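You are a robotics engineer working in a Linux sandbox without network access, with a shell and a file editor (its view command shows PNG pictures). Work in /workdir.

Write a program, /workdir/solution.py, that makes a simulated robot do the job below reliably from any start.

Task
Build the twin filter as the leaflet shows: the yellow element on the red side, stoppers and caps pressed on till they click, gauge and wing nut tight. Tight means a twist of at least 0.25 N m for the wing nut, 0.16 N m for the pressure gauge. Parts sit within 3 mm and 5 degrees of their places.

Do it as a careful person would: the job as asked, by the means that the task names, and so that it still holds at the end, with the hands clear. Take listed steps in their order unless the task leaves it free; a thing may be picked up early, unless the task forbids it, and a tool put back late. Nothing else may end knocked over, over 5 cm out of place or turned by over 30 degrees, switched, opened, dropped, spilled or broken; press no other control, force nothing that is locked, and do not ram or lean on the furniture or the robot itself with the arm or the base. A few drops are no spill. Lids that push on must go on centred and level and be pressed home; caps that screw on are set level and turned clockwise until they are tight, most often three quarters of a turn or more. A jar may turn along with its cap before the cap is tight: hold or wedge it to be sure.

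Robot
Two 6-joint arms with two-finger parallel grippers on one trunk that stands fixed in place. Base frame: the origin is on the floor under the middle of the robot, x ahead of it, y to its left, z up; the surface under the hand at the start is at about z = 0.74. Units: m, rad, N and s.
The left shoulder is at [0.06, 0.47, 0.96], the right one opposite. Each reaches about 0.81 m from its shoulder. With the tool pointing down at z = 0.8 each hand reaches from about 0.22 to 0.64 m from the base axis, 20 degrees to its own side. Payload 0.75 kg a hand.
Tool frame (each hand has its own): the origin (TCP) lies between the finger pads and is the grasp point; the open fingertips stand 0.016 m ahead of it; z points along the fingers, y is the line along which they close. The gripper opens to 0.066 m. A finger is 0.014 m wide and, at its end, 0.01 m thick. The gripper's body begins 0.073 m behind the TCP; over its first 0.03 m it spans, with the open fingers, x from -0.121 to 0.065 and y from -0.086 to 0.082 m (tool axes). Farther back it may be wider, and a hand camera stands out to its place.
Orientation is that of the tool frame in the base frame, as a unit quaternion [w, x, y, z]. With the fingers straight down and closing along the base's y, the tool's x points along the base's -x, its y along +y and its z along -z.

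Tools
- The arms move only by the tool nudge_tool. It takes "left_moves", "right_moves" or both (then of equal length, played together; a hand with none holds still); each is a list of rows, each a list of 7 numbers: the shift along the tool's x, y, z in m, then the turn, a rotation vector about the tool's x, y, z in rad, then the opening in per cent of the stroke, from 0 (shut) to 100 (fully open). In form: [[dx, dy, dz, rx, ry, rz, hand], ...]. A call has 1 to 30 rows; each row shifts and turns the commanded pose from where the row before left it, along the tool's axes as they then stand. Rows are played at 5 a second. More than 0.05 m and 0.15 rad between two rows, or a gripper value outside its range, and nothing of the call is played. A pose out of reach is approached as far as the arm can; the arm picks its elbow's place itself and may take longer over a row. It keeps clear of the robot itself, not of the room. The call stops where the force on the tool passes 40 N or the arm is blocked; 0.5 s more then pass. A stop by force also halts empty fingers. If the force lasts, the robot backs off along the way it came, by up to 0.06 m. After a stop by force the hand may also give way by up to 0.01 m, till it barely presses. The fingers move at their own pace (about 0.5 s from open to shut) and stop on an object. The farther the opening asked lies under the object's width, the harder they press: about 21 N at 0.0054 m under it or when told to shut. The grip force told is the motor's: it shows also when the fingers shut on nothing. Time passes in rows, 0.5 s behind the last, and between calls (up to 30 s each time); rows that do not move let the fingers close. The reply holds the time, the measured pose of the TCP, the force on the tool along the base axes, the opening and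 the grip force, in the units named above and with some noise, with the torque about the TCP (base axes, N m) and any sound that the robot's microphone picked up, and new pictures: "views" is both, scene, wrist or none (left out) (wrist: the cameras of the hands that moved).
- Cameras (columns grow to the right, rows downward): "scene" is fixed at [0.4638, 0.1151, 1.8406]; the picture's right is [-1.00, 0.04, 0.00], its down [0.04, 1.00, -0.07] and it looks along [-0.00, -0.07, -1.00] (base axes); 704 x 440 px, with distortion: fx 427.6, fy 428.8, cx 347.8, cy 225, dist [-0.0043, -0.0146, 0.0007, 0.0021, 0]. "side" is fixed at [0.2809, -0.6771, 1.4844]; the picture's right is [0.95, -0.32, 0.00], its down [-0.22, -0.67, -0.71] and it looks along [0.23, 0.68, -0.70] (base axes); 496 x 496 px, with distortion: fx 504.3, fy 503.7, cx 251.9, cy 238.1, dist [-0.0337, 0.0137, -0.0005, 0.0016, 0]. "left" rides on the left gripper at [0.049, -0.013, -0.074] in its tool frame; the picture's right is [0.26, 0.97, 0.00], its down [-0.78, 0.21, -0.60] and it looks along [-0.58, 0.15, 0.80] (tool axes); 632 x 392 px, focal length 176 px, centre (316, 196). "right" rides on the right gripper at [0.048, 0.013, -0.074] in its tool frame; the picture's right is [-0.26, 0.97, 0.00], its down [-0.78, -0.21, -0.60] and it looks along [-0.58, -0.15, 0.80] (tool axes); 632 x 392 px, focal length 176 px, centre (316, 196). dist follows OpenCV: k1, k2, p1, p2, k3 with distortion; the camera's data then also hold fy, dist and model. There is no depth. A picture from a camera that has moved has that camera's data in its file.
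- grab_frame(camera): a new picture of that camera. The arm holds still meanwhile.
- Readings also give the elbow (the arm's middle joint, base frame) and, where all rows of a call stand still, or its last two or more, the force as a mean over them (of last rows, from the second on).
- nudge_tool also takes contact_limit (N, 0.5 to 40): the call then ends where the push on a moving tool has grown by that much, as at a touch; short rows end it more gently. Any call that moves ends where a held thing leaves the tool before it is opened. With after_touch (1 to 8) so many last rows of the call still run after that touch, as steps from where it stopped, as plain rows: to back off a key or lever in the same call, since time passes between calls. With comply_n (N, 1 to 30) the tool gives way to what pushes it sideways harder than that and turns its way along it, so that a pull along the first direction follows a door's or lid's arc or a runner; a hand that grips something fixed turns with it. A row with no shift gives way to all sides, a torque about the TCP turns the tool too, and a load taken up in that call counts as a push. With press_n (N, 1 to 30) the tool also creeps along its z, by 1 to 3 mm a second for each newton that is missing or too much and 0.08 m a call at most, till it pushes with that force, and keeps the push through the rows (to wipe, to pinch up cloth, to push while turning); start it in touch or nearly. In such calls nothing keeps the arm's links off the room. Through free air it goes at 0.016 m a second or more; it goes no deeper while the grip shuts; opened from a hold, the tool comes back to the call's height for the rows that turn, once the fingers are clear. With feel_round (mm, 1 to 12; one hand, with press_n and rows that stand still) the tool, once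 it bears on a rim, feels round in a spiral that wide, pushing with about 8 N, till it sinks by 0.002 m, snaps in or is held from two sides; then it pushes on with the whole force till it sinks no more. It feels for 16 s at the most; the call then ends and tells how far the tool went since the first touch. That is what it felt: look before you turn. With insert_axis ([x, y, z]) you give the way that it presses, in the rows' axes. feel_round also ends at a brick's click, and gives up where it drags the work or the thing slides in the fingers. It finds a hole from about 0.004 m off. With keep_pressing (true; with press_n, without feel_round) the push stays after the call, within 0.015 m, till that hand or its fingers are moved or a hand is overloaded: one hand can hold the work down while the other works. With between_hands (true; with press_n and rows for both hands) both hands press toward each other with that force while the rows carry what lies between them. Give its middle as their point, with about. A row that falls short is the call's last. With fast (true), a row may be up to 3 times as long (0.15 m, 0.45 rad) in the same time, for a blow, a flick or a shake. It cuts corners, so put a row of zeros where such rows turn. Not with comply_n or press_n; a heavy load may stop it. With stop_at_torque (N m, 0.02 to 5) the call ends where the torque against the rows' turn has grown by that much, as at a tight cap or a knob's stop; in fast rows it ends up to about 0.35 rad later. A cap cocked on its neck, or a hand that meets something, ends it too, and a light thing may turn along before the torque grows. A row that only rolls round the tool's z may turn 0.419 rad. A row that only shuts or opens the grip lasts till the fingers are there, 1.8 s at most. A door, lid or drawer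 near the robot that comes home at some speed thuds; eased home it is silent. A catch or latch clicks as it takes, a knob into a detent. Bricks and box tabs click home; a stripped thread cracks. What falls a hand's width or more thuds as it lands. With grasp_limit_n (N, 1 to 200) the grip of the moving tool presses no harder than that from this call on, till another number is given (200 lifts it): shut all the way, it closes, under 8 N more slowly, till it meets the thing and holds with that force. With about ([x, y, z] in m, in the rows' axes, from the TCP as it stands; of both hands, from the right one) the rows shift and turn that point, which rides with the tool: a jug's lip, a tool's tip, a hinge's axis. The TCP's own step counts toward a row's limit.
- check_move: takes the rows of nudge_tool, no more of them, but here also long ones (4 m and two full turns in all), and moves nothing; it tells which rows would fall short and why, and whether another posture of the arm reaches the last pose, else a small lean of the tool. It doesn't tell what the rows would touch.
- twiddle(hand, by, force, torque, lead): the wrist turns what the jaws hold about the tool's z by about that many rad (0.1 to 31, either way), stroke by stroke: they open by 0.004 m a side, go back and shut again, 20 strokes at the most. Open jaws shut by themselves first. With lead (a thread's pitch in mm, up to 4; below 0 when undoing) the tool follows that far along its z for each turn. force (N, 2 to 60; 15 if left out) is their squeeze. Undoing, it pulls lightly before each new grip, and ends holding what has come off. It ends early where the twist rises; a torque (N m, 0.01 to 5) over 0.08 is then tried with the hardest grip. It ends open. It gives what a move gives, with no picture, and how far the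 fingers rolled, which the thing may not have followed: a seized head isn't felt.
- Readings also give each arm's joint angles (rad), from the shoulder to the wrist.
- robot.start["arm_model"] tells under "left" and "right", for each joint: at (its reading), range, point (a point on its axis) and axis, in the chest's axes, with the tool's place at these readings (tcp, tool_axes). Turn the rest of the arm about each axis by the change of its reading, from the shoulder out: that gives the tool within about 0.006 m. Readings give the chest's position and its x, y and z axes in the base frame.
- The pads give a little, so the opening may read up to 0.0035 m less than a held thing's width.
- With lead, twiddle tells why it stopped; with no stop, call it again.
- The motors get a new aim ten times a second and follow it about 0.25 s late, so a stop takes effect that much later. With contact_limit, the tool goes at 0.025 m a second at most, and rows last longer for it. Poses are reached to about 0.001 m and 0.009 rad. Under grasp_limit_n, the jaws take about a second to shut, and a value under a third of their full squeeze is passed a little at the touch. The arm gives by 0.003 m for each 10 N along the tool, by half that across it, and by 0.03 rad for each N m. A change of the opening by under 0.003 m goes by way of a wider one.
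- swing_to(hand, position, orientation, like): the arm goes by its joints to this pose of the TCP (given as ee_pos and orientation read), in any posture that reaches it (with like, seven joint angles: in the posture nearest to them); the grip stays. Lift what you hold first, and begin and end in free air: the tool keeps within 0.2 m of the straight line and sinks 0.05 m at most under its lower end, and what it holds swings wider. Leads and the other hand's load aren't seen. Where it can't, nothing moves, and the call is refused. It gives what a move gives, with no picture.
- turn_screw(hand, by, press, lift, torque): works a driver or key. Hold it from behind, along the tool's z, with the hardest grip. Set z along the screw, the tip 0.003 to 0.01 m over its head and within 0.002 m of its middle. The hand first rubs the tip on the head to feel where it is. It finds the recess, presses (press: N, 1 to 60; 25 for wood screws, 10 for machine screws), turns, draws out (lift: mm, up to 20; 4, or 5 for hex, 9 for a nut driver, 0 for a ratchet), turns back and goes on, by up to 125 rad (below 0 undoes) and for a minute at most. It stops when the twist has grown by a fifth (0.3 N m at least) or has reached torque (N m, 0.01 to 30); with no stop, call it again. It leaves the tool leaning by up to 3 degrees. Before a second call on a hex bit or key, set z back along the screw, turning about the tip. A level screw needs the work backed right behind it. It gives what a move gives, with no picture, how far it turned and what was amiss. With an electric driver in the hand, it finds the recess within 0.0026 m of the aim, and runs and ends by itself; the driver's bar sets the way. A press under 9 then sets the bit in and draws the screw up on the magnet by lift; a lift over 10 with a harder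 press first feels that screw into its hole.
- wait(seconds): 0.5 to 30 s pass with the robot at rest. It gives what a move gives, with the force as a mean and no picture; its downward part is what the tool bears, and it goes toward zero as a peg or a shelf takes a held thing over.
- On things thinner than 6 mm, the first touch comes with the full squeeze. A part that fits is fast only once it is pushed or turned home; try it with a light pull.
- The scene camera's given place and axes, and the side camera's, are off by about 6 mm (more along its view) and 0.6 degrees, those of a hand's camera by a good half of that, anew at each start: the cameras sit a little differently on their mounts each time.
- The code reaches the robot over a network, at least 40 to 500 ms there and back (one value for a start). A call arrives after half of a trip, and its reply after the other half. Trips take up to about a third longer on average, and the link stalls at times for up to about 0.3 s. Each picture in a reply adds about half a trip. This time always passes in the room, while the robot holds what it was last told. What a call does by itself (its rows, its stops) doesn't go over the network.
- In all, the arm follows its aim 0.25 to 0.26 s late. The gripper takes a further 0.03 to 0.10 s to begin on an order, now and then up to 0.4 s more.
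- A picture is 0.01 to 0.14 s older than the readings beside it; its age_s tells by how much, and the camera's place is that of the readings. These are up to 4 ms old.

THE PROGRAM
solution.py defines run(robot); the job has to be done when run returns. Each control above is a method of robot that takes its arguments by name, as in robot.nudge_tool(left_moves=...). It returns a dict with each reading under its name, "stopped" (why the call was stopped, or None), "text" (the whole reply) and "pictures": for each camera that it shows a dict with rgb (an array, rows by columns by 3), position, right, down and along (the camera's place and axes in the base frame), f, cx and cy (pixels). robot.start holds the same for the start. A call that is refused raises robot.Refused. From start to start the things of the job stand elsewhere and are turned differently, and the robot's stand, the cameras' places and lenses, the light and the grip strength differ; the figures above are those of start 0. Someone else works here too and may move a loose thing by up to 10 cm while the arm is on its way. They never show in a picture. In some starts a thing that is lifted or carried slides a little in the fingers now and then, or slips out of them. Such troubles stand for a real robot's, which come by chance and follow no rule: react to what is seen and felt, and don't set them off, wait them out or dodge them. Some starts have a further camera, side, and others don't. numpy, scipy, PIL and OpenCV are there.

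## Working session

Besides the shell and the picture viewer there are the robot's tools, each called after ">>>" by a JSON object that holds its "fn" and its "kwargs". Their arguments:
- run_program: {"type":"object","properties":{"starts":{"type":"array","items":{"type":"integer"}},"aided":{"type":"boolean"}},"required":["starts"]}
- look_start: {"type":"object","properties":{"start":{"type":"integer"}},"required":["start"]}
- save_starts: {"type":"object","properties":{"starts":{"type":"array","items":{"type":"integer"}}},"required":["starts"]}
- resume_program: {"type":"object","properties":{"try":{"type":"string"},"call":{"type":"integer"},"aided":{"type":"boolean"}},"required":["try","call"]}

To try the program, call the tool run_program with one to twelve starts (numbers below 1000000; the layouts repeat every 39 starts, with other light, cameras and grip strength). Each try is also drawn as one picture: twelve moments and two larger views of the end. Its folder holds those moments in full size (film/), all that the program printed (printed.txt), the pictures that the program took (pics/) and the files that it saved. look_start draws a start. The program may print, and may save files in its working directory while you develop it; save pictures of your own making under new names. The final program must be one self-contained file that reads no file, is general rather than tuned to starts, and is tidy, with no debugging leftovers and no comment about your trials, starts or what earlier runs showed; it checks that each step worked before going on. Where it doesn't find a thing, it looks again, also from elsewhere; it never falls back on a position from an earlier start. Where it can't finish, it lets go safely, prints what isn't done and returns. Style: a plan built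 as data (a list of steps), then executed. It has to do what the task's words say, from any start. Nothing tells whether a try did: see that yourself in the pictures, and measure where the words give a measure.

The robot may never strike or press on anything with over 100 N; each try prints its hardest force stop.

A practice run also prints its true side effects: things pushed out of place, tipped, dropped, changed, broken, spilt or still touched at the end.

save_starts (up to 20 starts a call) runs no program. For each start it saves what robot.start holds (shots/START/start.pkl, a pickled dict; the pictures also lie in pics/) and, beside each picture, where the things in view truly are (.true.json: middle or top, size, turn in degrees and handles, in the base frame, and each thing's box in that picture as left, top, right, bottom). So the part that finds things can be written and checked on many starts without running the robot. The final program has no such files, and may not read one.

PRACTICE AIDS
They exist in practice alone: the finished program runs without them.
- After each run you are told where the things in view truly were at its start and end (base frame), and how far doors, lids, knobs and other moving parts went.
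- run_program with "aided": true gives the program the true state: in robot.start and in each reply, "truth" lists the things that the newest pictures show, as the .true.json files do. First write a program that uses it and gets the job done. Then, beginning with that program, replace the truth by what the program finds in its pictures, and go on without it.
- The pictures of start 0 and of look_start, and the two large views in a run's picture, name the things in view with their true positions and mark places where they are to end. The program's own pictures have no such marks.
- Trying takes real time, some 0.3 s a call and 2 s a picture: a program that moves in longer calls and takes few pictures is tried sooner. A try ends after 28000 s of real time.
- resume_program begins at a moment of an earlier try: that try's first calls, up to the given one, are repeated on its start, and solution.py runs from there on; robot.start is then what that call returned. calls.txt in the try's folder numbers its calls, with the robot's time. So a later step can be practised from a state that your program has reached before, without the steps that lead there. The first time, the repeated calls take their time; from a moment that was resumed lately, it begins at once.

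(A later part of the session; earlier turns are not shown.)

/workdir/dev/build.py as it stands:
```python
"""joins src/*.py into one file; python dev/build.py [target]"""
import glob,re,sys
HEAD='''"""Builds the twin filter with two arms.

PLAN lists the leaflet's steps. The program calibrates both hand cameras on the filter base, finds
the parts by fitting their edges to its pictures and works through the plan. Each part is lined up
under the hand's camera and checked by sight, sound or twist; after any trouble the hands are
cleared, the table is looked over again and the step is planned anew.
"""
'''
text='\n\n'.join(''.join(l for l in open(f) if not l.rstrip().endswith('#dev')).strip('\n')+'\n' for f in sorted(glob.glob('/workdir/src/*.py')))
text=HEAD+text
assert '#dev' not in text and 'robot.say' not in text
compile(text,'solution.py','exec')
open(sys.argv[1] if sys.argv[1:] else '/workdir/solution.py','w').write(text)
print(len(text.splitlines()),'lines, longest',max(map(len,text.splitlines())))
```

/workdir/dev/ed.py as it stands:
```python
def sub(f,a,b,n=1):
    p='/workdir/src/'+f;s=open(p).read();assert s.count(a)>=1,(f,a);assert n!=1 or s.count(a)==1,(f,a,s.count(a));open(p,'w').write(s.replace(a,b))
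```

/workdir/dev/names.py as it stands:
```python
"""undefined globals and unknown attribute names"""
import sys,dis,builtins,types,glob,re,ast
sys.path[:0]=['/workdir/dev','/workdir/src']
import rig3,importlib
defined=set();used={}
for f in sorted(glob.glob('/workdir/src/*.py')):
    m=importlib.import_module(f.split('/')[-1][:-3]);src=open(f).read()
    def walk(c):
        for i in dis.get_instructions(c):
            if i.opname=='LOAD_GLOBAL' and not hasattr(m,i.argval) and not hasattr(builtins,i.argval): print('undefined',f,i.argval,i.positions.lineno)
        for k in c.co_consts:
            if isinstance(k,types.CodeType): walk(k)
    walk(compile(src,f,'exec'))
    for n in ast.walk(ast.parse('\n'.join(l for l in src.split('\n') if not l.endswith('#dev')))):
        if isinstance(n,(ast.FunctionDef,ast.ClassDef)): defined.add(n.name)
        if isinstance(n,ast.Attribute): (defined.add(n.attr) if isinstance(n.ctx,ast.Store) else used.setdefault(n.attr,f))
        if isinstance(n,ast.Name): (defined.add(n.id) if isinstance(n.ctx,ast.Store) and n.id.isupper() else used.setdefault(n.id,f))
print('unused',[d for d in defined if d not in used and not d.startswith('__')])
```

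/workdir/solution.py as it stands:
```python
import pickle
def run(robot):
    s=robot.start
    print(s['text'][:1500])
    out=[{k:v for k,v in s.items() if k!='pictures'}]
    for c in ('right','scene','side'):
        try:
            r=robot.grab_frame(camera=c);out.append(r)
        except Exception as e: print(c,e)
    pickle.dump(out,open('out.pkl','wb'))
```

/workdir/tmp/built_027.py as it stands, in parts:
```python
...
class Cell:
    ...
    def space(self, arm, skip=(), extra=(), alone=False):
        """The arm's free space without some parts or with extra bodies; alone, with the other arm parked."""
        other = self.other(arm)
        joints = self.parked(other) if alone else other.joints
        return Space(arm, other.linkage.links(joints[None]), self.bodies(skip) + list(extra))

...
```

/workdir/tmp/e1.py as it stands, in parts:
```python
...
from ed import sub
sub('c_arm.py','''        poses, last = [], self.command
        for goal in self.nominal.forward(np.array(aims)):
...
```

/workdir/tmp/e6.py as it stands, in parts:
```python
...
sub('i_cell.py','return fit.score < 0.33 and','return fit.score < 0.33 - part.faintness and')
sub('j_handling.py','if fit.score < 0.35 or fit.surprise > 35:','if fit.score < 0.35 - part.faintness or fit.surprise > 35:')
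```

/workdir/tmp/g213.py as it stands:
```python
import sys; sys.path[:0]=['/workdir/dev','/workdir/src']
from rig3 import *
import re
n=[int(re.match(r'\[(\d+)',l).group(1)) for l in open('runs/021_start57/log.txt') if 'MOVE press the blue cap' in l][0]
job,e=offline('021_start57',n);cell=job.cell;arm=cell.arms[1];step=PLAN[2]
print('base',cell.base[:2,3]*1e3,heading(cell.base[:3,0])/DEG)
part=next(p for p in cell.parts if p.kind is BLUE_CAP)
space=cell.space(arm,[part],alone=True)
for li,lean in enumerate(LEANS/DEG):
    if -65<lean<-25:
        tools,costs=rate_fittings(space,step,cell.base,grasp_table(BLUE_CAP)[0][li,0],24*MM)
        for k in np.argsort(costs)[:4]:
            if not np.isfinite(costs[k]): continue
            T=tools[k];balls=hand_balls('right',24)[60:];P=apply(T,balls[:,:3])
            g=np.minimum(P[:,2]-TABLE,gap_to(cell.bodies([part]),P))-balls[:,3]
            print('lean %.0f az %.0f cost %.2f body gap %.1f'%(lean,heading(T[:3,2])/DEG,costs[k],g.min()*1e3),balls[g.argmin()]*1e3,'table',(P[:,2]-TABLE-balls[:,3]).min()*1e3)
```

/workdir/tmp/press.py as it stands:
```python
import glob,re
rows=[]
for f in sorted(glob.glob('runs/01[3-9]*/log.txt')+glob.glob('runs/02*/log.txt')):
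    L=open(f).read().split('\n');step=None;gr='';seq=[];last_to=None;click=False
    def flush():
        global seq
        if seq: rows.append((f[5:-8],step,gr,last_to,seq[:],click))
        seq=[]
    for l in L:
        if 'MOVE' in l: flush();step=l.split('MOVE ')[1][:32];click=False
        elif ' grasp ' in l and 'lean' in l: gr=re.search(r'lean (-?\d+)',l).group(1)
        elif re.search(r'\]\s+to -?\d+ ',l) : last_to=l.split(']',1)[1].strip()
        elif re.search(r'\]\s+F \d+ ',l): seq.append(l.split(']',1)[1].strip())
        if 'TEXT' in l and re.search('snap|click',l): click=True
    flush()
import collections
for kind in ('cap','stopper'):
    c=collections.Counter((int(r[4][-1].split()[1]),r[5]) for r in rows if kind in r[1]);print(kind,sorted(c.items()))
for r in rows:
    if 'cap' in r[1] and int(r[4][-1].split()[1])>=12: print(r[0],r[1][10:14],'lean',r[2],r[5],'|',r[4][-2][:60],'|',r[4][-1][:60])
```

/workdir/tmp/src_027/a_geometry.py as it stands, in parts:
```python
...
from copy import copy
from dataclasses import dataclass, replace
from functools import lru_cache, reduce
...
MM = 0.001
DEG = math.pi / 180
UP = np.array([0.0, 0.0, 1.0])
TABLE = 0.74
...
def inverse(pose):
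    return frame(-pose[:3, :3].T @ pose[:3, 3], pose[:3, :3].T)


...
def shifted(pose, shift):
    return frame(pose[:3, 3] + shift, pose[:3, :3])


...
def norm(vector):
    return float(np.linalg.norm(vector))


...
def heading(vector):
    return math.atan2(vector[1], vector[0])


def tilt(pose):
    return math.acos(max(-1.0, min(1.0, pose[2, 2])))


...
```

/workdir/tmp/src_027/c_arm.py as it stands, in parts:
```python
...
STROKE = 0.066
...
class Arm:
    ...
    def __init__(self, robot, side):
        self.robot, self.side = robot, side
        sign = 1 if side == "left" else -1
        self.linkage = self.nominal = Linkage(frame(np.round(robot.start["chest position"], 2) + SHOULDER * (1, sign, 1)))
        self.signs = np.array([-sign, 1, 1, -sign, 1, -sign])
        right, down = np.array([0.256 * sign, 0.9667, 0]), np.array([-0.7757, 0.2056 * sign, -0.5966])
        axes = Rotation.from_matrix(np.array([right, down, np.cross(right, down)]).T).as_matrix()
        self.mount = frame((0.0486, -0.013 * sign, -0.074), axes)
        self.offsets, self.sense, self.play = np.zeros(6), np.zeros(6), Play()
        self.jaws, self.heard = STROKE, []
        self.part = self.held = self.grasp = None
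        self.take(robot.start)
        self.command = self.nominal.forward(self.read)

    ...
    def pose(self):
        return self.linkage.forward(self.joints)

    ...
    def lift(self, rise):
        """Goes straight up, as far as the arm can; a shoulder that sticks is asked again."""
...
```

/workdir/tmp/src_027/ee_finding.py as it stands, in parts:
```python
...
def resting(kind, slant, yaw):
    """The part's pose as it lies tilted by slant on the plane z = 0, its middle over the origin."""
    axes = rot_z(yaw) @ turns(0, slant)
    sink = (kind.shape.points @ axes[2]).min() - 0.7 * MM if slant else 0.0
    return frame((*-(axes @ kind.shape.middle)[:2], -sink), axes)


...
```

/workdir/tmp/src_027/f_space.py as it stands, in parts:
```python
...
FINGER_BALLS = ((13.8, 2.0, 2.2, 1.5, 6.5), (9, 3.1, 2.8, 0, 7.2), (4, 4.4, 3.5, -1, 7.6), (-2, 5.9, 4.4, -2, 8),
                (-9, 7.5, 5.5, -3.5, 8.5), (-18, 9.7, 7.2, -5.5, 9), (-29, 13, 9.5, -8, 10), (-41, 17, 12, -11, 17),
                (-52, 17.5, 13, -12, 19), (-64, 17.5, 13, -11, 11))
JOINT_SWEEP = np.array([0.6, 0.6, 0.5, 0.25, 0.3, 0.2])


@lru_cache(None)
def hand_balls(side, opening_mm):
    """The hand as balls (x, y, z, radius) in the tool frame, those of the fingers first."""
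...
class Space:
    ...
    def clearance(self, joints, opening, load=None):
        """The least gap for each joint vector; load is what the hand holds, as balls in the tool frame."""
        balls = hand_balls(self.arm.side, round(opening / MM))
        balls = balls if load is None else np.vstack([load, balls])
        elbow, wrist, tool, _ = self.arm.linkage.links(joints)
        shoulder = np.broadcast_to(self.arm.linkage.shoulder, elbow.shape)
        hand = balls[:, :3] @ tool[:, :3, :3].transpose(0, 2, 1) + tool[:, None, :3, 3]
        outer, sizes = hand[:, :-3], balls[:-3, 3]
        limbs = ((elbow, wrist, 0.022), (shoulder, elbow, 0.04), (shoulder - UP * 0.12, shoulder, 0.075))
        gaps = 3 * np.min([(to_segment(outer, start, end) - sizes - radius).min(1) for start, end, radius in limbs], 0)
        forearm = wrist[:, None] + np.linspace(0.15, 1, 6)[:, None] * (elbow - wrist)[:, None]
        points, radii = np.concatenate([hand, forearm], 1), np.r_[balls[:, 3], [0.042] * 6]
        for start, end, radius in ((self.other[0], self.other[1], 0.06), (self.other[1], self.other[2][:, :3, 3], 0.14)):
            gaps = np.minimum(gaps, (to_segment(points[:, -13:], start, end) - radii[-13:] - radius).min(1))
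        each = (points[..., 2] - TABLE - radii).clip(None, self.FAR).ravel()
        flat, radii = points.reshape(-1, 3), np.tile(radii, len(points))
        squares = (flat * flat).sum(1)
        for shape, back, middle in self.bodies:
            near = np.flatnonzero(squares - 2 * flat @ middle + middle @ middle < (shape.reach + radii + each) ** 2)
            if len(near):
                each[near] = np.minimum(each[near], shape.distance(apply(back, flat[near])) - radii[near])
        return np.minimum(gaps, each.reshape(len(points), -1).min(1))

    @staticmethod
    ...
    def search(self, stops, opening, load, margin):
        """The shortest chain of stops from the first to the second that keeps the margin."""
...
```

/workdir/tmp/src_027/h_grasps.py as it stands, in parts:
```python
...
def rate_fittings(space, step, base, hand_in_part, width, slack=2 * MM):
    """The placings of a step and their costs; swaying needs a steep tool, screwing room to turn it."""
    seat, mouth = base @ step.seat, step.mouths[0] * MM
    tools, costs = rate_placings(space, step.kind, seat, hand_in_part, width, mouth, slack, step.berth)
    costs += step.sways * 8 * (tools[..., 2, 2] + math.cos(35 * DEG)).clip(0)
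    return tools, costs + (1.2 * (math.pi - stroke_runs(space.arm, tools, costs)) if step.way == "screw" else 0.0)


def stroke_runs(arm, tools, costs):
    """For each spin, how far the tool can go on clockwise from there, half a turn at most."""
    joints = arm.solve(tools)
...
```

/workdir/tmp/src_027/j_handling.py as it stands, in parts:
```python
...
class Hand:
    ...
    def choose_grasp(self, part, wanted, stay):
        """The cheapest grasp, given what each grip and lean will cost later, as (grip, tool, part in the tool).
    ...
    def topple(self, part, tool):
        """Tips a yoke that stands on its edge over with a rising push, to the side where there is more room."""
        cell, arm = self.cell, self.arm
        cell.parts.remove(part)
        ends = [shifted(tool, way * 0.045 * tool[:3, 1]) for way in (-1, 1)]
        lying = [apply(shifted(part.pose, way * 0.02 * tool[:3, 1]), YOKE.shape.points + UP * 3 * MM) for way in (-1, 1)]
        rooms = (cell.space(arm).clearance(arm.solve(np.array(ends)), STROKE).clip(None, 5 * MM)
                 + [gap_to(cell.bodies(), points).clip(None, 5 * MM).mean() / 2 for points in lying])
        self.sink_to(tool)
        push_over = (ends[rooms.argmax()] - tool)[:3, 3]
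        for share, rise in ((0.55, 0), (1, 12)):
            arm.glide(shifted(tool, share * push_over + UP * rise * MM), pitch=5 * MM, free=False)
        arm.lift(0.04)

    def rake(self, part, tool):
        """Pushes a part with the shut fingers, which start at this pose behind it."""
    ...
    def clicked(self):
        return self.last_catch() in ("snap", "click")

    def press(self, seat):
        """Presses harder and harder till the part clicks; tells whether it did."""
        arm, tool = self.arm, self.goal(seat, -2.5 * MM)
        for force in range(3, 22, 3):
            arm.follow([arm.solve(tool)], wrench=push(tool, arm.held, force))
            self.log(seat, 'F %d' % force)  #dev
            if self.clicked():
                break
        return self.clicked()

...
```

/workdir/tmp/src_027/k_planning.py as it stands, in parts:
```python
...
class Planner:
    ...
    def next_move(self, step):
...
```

>>> {"fn": "resume_program", "kwargs": {"try": "027_start213", "call": 478, "aided": true}}

```text
start 213: the program ran to its end; ended at 1025 s after 3 calls; force stops 2, the hardest at 41 N; side effects: fu base is still touched; fu blue cap is still touched; picture: runs/028_start213/film.png
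truly, at the start (base frame, m): filter base middle [0.372, -0.011, 0.832], turned -37.0 degrees; seal ring middle [0.359, 0.203, 0.756], turned -124.0 degrees; yellow filter element middle [0.515, 0.202, 0.777], turned -27.0 degrees; polished tube middle [0.617, 0.165, 0.797], turned -10.0 degrees; tube lid middle [0.525, -0.211, 0.755], turned -21.0 degrees; seal ring middle [0.453, 0.387, 0.742], turned -69.0 degrees; white filter element middle [0.306, 0.356, 0.777], turned -93.0 degrees; polished tube middle [0.585, -0.022, 0.797], turned 87.0 degrees; tube lid middle [0.658, -0.225, 0.755], turned 116.0 degrees; blue yoke middle [0.425, -0.445, 0.746], turned 141.0 degrees; green stopper middle [0.5, 0.312, 0.753], turned 101.0 degrees; red port cap middle [0.626, -0.325, 0.749], turned -33.0 degrees; green stopper middle [0.56, 0.273, 0.753], turned 95.0 degrees; blue port cap middle [0.433, -0.411, 0.752], turned 169.0 degrees; wing nut middle [0.314, -0.368, 0.762], turned 134.0 degrees; pressure gauge middle [0.298, -0.25, 0.766], turned 112.0 degrees
truly, at the end (base frame, m): filter base middle [0.401, -0.102, 0.832], turned -40.0 degrees; seal ring middle [0.359, 0.203, 0.756], turned -124.0 degrees; yellow filter element middle [0.515, 0.202, 0.777], turned -27.0 degrees; polished tube middle [0.617, 0.165, 0.797], turned -10.0 degrees; tube lid middle [0.525, -0.211, 0.755], turned -21.0 degrees; seal ring middle [0.453, 0.387, 0.742], turned -69.0 degrees; white filter element middle [0.306, 0.356, 0.777], turned -93.0 degrees; polished tube middle [0.585, -0.022, 0.797], turned 87.0 degrees; tube lid middle [0.658, -0.225, 0.755], turned 116.0 degrees; blue yoke middle [0.423, -0.452, 0.746], turned 150.0 degrees; green stopper middle [0.5, 0.312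, 0.753], turned 101.0 degrees; red port cap middle [0.314, -0.077, 0.782], turned 20.0 degrees; green stopper middle [0.56, 0.273, 0.753], turned 95.0 degrees; blue port cap middle [0.405, -0.148, 0.783], turned -41.0 degrees; wing nut middle [0.308, -0.378, 0.762], turned 122.0 degrees; pressure gauge middle [0.378, -0.129, 0.792], turned 12.0 degrees
t: 1023.7
left_ee_pos: [0.2163, 0.5738, 1.1256]
left_orientation: [0.058, -0.284, 0.957, 0.006]
left_contact_force: [0.2, -1.1, 0.8]
left_mean force: [0.0, 0.14, 0.1]
left_ft_torque: [0.0, 0.04, 0.01]
left_opening: 0.066
left_grasp_force: 0.1
left_joint angles: [-0.613, -0.611, 0.0, 1.899, 0.028, 1.74, -0.03]
left_elbow: [-0.0439, 0.4, 1.2407]
right_ee_pos: [0.4069, -0.1514, 0.7824]
right_orientation: [-0.342, 0.381, 0.842, 0.172]
right_contact_force: [5.8, 12.8, 22.1]
right_mean force: [4.93, 12.2, 21.89]
right_ft_torque: [0.31, 0.56, -0.19]
right_opening: 0.0228
right_grasp_force: 32.8
right_joint angles: [0.447, 0.813, 0.0, 1.484, 0.826, 1.216, 0.843]
right_elbow: [0.2914, -0.3575, 1.1223]
right joints allow a turn about the tool's z of: [2.094, -3.84]
chest position: [-0.0014, 0.0009, 0.9599]
chest axes: [[1.0, 0.0, 0.0003], [0.0, 1.0, -0.0004], [-0.0003, 0.0004, 1.0]]
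stops so far: 2, the hardest at 41 N
```

```bash
cd /workdir; cp tmp/built_027.py solution.py; cat dev/ed.py; head -22 src/a_geometry.py; cd dev; python - <<'EOF'
from ed import sub
sub('f_space.py','''        each = (points[..., 2] - TABLE - radii).clip(None, self.FAR).ravel()
''','''        return np.minimum(gaps, self.gaps(points, radii))

    def gaps(self, points, radii):
        """The least gap to the table and the bodies for each row of balls."""
        each = (points[..., 2] - TABLE - radii).clip(None, self.FAR).ravel()
''')
sub('f_space.py','''        return np.minimum(gaps, each.reshape(len(points), -1).min(1))
''','''        return each.reshape(len(points), -1).min(1)

    def sagging(self, tools):
        """How deep the hand's body would sink into what is under it, were a tool at each pose to press down."""
        balls, flat = hand_balls(self.arm.side, 0)[6 * len(FINGER_BALLS):], tools.reshape(-1, 4, 4)
        centres = flat[:, :3, 3] - SAG * np.linalg.norm(flat[:, :2, 2], axis=1)[:, None] * UP
        points = balls[:, :3] @ flat[:, :3, :3].transpose(0, 2, 1) + centres[:, None]
        return -self.gaps(points, balls[:, 3]).clip(None, 0).reshape(tools.shape[:-2])
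''')
sub('f_space.py','''JOINT_SWEEP = np.array([0.6, 0.6, 0.5, 0.25, 0.3, 0.2])
''','''JOINT_SWEEP = np.array([0.6, 0.6, 0.5, 0.25, 0.3, 0.2])
SAG = 27 * MM
''')
sub('h_grasps.py','''    """The placings of a step and their costs; swaying needs a steep tool, screwing room to turn it."""
''','''    """The placings of a step and their costs.

    Swaying needs a steep tool, pressing room for the hand to sag and screwing room to turn it.
    Placings like those in which the arm has failed at this step cost more.
    """
''')
sub('h_grasps.py','''    costs += step.sways * 8 * (tools[..., 2, 2] + math.cos(35 * DEG)).clip(0)
''','''    costs += step.sways * 8 * (tools[..., 2, 2] + math.cos(35 * DEG)).clip(0)
    if step.way == "press":
        costs += (2.5 * space.sagging(tools) / MM).clip(0, 20)
    for axes in space.arm.failures[step]:
        costs += 3 * (np.linalg.norm(tools[..., :3, :3] - axes, axis=(-1, -2)) < 0.55)
''')
sub('c_arm.py','''        self.jaws, self.heard = STROKE, []
''','''        self.jaws, self.heard, self.failures = STROKE, [], defaultdict(list)
''')
sub('l_job.py','''        else:
            arm.lift(0.04)
            for slant''','''        else:
            arm.failures[step].append(arm.pose[:3, :3])
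            arm.lift(0.04)
            for slant''')
sub('j_handling.py','''            if self.clicked():
                break
        return self.clicked()''','''            if self.clicked() or (arm.strained and force > 9):
                break
        return self.clicked()''')
sub('j_handling.py','''"""Presses harder and harder till the part clicks; tells whether it did."""''','''"""Presses harder and harder till the part clicks or the arm strains; tells whether it clicked."""''')
sub('a_geometry.py','''from dataclasses import''','''from collections import defaultdict
from dataclasses import''')
EOF
cd ..; cat tmp/plan.py | head -40
```

```text
def sub(f,a,b,n=1):
    p='/workdir/src/'+f;s=open(p).read();assert s.count(a)>=1,(f,a);assert n!=1 or s.count(a)==1,(f,a,s.count(a));open(p,'w').write(s.replace(a,b))
import math
import re
from copy import copy
from dataclasses import dataclass, replace
from functools import lru_cache, reduce
from itertools import chain, combinations

import cv2
import numpy as np
from scipy.sparse.csgraph import dijkstra
from scipy.spatial import ConvexHull
from scipy.spatial.transform import Rotation

MM = 0.001
DEG = math.pi / 180
UP = np.array([0.0, 0.0, 1.0])
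TABLE = 0.74
SIDES = ("left", "right")


# ---------------------------------------------------------------- rigid motions

import sys,json; sys.path[:0]=['/workdir/dev','/workdir/src']
from data import *
from l_job import *
def layout(n):
    s=pickle.load(open(f'shots/{n}/start.pkl','rb'));T=json.load(open(f'shots/{n}/pics/000_scene.true.json'))['things']
    for c in('left','right','side'):
        try: U=json.load(open(f'shots/{n}/pics/000_{c}.true.json'))['things']
        except FileNotFoundError: continue
        T+=[u for u in U if not any(t['name']==u['name'] and t['centre']==u['centre'] for t in T)]
    cell=Cell(R0(s));cell.base=truth_pose(T[0])
    f=f'tmp/fix{n}.pkl'
    if not os.path.exists(f):
        pic=Picture(s['pictures']['scene']);seen=locate([pic],BASE,cell.base,spread(12,1),tries=3000).pose
        pickle.dump([upright(cell.base@inverse(seen)@scan(pic,sh,a,(-120*DEG,-60*DEG),4).pose) for sh,a in((LEAFLET,(.54,.88,-.3,.3)),(BOARDS[0],(.24,.56,.08,.48)),(BOARDS[1],(.24,.56,-.48,-.08)))],open(f,'wb'))
    cell.fixtures=list(zip((LEAFLET,*BOARDS),pickle.load(open(f,'rb'))))
    for a in cell.arms: a.read=cell.parked(a)
    for t in T[1:]:
        k=K[t['name']];P=frame(np.array(t['centre'])-UP*k.height*MM/2,rot_z(t['yaw']*DEG));P[2,3]=max(P[2,3],TABLE)
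        if t['tilt']>40: P=shifted(resting(k,t['tilt']*DEG,t['yaw']*DEG),(*t['centre'][:2],TABLE+(.009 if t['foot_top_z'][0]>.745 else 0)))
        cell.parts.append(as_part(k,[],Fit(P,spread(1,1),1,1)))
    cell.table=SPOTS[...,0]>pickle.load(open('tmp/edge.pkl','rb'))[n]
    return cell
def sim(n,upto=99):
    cell=layout(n);pl=Planner(cell);out=[];t0=time.process_time()
    for i,st in enumerate(PLAN[:upto]):
        if not any(p.kind.name==st.kind.name for p in cell.loose()): out.append('-');continue
        for k in range(6):
            try: m=pl.next_move(st)
            except Lost as e: out.append(f"FAIL({e})");break
            if not np.isfinite(m.cost): out.append(f'FAIL({st.kind.name})');break
            if m.part.kind is EDGEWISE_YOKE: out.append('topple%.0f'%m.cost);m.part.kind=YOKE;continue
            if m.place is None:
                m.part.step,m.part.on_base=st,st.seat;cell.move_base(cell.base);out.append(m.arm.side[0]+'%.0f'%m.cost);break
            out.append('[%s%s %s %.0f]'%('' if m.part.kind is st.kind else 'BLOCK ',m.part.kind.name.split()[-1],m.arm.side[0],m.cost));m.part.pose=m.place
    print(n,'%.0fs'%(time.process_time()-t0),*out,flush=True)
    return cell,pl
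if __name__=='__main__':
  for n in map(int,sys.argv[1:]): sim(n)
```

```bash
cd /workdir; sed 's#/workdir/src#/workdir/tmp/src_027#; s#^from data import \*#import l_job\nfrom data import *#; s#sim(n)$#sim(n,9)#' tmp/plan.py > tmp/plan_old.py; sed 's#sim(n)$#sim(n,9)#' tmp/plan.py > tmp/plan_new.py; export OPENBLAS_NUM_THREADS=1; L=$(for n in $(seq 0 38); do [ -d shots/$n ] && echo $n; done); time (python tmp/plan_old.py $L > tmp/p_old.txt 2>&1 & python tmp/plan_new.py $L > tmp/p_new.txt 2>&1; wait); wc -l tmp/p_old.txt tmp/p_new.txt; diff <(cut -d' ' -f1,3- tmp/p_old.txt) <(cut -d' ' -f1,3- tmp/p_new.txt); grep -c . tmp/p_new.txt; grep "\[" tmp/p_new.txt
```

```text
  39 tmp/p_old.txt
  39 tmp/p_new.txt
  78 total
16c16
< 15 r3 r1 r1 l1 [ring l 5] r1 l1 l2 l1 l1
---
> 15 r3 r1 r1 l1 [ring l 5] r1 l1 l2 l1 l2
33c33
< 32 r3 r2 r1 l1 r5 l1 r1 r1 l2
---
> 32 r3 r2 r1 l1 r5 l1 r1 r1 l3
39
0 15s r4 [BLOCK tube l 3] l4 r4 l1 l1 l1 l1 l1 l2
3 8s r3 r2 r3 l2 [ring l 8] r1 l1 l4 l1 r1
7 19s r3 l1 r1 r3 [BLOCK element r 2] r4 r1 l5 l1 r3
8 11s r3 r1 r1 l1 [ring l 5] r1 l1 l2 l1 l2
9 29s r3 [BLOCK yoke r 2] r1 r1 l2 [ring l 5] r1 [BLOCK tube r 2] r2 r0 r1 [stopper l 3] r0
11 6s r3 r3 l2 l1 [ring l 6] r2 l1 l2 l1 l1
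13 7s r3 r1 r1 l1 [ring l 5] r1 l1 l2 l1 l2
15 9s r3 r1 r1 l1 [ring l 5] r1 l1 l2 l1 l2
16 35s r3 r2 r1 l1 [BLOCK tube r 2] [ring l 6] r2 r1 l2 l1 l2
19 8s r4 r2 l3 l1 [ring l 5] r1 l1 r1 l1 r1
21 9s r3 r1 r1 l1 [ring l 6] r1 l1 l3 l1 r1
22 18s r4 l3 r1 l2 [BLOCK tube l 3] [ring l 6] r1 l1 l2 l1 l1
24 14s r2 r1 r1 [ring l 5] r1 l4 r1 l1 r1 l1
27 25s r3 [BLOCK yoke l 10] [BLOCK tube l 3] l3 r1 l1 l3 l1 l1 l0 l1
28 19s r3 [BLOCK tube r 3] r3 r1 l1 [ring l 6] r2 l1 r1 l1 l2
29 16s r4 [BLOCK tube r 2] r4 r1 l1 l6 l1 l2 l1 r1
30 19s r3 [BLOCK tube r 2] r2 r1 l2 [ring l 6] r1 r3 r2 l1 l3
34 10s r3 r1 r1 l1 [ring l 6] r1 l1 l3 l1 r1
35 18s r3 r2 r3 l1 [ring l 5] r1 r4 r3 l1 l8
37 34s r3 r3 [BLOCK yoke r 2] r1 l2 [ring l 6] r1 r0 [element l 3] r0 r1 [stopper l 4] r0
real	7m30.753s
user	14m16.955s
sys	0m4.767s
```

```bash
cd /workdir; export OPENBLAS_NUM_THREADS=1; grep "^18 " tmp/p_new.txt; cat >> tmp/g213.py <<'EOF'
print('--- lying cap at various places')
rng=np.random.default_rng(1);hand=job.hands[arm]
home=part.pose
for i in range(7):
    part.pose=home if i==0 else shifted(resting(BLUE_CAP,90*DEG,rng.uniform(0,6.28)),(rng.uniform(.5,.62),rng.uniform(-.54,-.33),TABLE))
    for a in cell.arms: a.failures.clear()
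    out=[]
    for k in range(4 if i<2 else 1):
        t=time.time();m=job.planner.next_move(step)
        if m.place is not None: out.append('relay %s %.1f tilt %.0f %.0fs'%(m.arm.side,m.cost,tilt(m.place)/DEG,time.time()-t));break
        h=job.hands[m.arm];h.say=lambda *a:None
        grip,tool,held=h.choose_grasp(part,m.wanted,False)
        tools,costs=rate_fittings(cell.space(m.arm,[part],alone=True),step,cell.base,inverse(held),24*MM);T=tools[costs.argmin()]
        out.append('%s cost %.1f pick lean %.0f fit lean %.0f az %.0f'%(m.arm.side,m.cost,180-tilt(tool)/DEG,180-tilt(T)/DEG,heading(T[:3,2])/DEG))
        m.arm.failures[step].append(T[:3,:3])
    print(i,out,flush=True)
EOF
timeout 150 python tmp/g213.py
```

```text
18 5s r4 r1 r2 l1 l6 l1 l2 l0 l1
base [359.8 -45.4] -42.09631745871795
lean -50 az 123 cost 11.07 body gap 14.1 [ -93.    0. -125.   40.] table 16.64538445535927
lean -50 az 18 cost 12.09 body gap 13.4 [ -93.    0. -125.   40.] table 16.64538445535927
lean -50 az 33 cost 20.84 body gap 7.8 [ -93.    0. -125.   40.] table 16.64538445535927
lean -50 az 108 cost 21.55 body gap -1.4 [ -93.    0. -125.   40.] table 16.64538445535927
lean -40 az 138 cost 0.78 body gap 20.9 [ -93.    0. -125.   40.] table 45.40120369514725
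lean -40 az 123 cost 0.79 body gap 27.4 [ -93.    0. -125.   40.] table 45.40120369514725
lean -40 az 153 cost 0.85 body gap 19.7 [ -93.    0. -125.   40.] table 45.40120369514725
lean -40 az 108 cost 0.86 body gap 27.4 [ -93.    0. -125.   40.] table 45.40120369514725
lean -30 az 138 cost 0.60 body gap 46.3 [ -93.    0. -125.   40.] table 72.68637685284887
lean -30 az 153 cost 0.61 body gap 45.5 [ -93.    0. -125.   40.] table 72.68637685284887
lean -30 az 123 cost 0.63 body gap 54.7 [ -93.    0. -125.   40.] table 72.68637685284887
lean -30 az 168 cost 0.67 body gap 54.6 [  7.  48. -90.  21.] table 72.68637685284887
--- lying cap at various places
0 ['right cost 2.6 pick lean 51 fit lean 40 az 138', 'right cost 2.6 pick lean 42 fit lean 50 az 123', 'right cost 2.7 pick lean 51 fit lean 40 az 108', 'right cost 2.8 pick lean 42 fit lean 50 az 153']
1 ['right cost 2.7 pick lean 30 fit lean 60 az 138', 'right cost 2.8 pick lean 40 fit lean 50 az 108', 'right cost 2.9 pick lean 52 fit lean 40 az 138', 'right cost 3.0 pick lean 52 fit lean 40 az 108']
2 ['right cost 2.3 pick lean 40 fit lean 50 az 123']
3 ['right cost 3.1 pick lean 33 fit lean 60 az 138']
4 ['right cost 2.7 pick lean 30 fit lean 60 az 138']
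5 ['relay right 4.0 tilt 90 4s']
6 ['right cost 2.3 pick lean 40 fit lean 50 az 123']
```

```bash
cd /workdir; cat >> tmp/press.py <<'EOF'
print('====')
for kind in ('cap','stopper'):
    d=collections.defaultdict(list)
    for r in rows:
        if kind in r[1]: d[r[2]].append((int(r[4][-1].split()[1]),r[5],float(re.search(r'tilt (\S+)',r[4][-1]).group(1))))
    for k in sorted(d,key=lambda k:int(k or 0)): print(kind,k,len(d[k]),'maxF',max(x[0] for x in d[k]),'meanF %.1f'%(sum(x[0] for x in d[k])/len(d[k])),'noclick',sum(not x[1] for x in d[k]),'max tilt',max(x[2] for x in d[k]))
EOF
python tmp/press.py | sed -n '/====/,$p'
```

```text
====
cap -40 5 maxF 12 meanF 7.8 noclick 0 max tilt 3.8
cap -30 4 maxF 12 meanF 6.0 noclick 0 max tilt 2.2
cap -20 2 maxF 6 meanF 6.0 noclick 0 max tilt 0.7
cap -10 5 maxF 6 meanF 4.2 noclick 0 max tilt 0.6
cap 0 34 maxF 24 meanF 6.4 noclick 1 max tilt 0.4
cap 10 20 maxF 24 meanF 7.7 noclick 0 max tilt 1.5
cap 20 10 maxF 18 meanF 7.2 noclick 0 max tilt 1.3
cap 30 17 maxF 24 meanF 6.7 noclick 1 max tilt 2.7
cap 40 10 maxF 9 meanF 5.1 noclick 0 max tilt 2.2
cap 50 6 maxF 9 meanF 5.5 noclick 0 max tilt 2.8
cap 60 1 maxF 6 meanF 6.0 noclick 0 max tilt 2.1
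cap 70 1 maxF 9 meanF 9.0 noclick 0 max tilt 3.6
stopper -50 1 maxF 3 meanF 3.0 noclick 0 max tilt 0.4
stopper -40 2 maxF 6 meanF 4.5 noclick 0 max tilt 0.9
stopper -30 4 maxF 6 meanF 4.5 noclick 0 max tilt 1.3
stopper -20 4 maxF 6 meanF 4.5 noclick 0 max tilt 0.6
stopper -10 12 maxF 6 meanF 4.2 noclick 0 max tilt 0.6
stopper 0 52 maxF 21 meanF 5.2 noclick 0 max tilt 0.6
stopper 10 10 maxF 6 meanF 3.9 noclick 0 max tilt 0.5
stopper 20 14 maxF 6 meanF 5.1 noclick 0 max tilt 0.6
stopper 30 6 maxF 6 meanF 6.0 noclick 0 max tilt 0.9
stopper 40 2 maxF 3 meanF 3.0 noclick 0 max tilt 0.4
stopper 50 2 maxF 6 meanF 6.0 noclick 0 max tilt 2.6
stopper 60 2 maxF 6 meanF 4.5 noclick 0 max tilt 2.9
```

```bash
cd /workdir; python dev/names.py; python dev/build.py; diff tmp/built_027.py solution.py; python -c "import solution"; awk 'length>130' solution.py | wc -l; cp solution.py tmp/built_029.py; rm -rf tmp/src_029; cp -r src tmp/src_029; pkill -f memwatch; free -m; df -h /workdir | tail -1
```

```text
unused []
2743 lines, longest 130
10a11
> from collections import defaultdict
371c372
<         self.jaws, self.heard = STROKE, []
---
>         self.jaws, self.heard, self.failures = STROKE, [], defaultdict(list)
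1316a1318
> SAG = 27 * MM
1365a1368,1371
>         return np.minimum(gaps, self.gaps(points, radii))
> 
>     def gaps(self, points, radii):
>         """The least gap to the table and the bodies for each row of balls."""
1373c1379,1386
<         return np.minimum(gaps, each.reshape(len(points), -1).min(1))
---
>         return each.reshape(len(points), -1).min(1)
> 
>     def sagging(self, tools):
>         """How deep the hand's body would sink into what is under it, were a tool at each pose to press down."""
>         balls, flat = hand_balls(self.arm.side, 0)[6 * len(FINGER_BALLS):], tools.reshape(-1, 4, 4)
>         centres = flat[:, :3, 3] - SAG * np.linalg.norm(flat[:, :2, 2], axis=1)[:, None] * UP
>         points = balls[:, :3] @ flat[:, :3, :3].transpose(0, 2, 1) + centres[:, None]
>         return -self.gaps(points, balls[:, 3]).clip(None, 0).reshape(tools.shape[:-2])
1598c1611,1615
<     """The placings of a step and their costs; swaying needs a steep tool, screwing room to turn it."""
---
>     """The placings of a step and their costs.
> 
>     Swaying needs a steep tool, pressing room for the hand to sag and screwing room to turn it.
>     Placings like those in which the arm has failed at this step cost more.
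>     """
1601a1619,1622
>     if step.way == "press":
>         costs += (2.5 * space.sagging(tools) / MM).clip(0, 20)
>     for axes in space.arm.failures[step]:
>         costs += 3 * (np.linalg.norm(tools[..., :3, :3] - axes, axis=(-1, -2)) < 0.55)
2249c2270
<         """Presses harder and harder till the part clicks; tells whether it did."""
---
>         """Presses harder and harder till the part clicks or the arm strains; tells whether it clicked."""
2253c2274
<             if self.clicked():
---
>             if self.clicked() or (arm.strained and force > 9):
2669a2691
>             arm.failures[step].append(arm.pose[:3, :3])
0
               total        used        free      shared  buff/cache   available
Mem:            3987         505        3259          13         514        3482
Swap:              0           0           0
/dev/vda        252G   12G   70G  15% /
```

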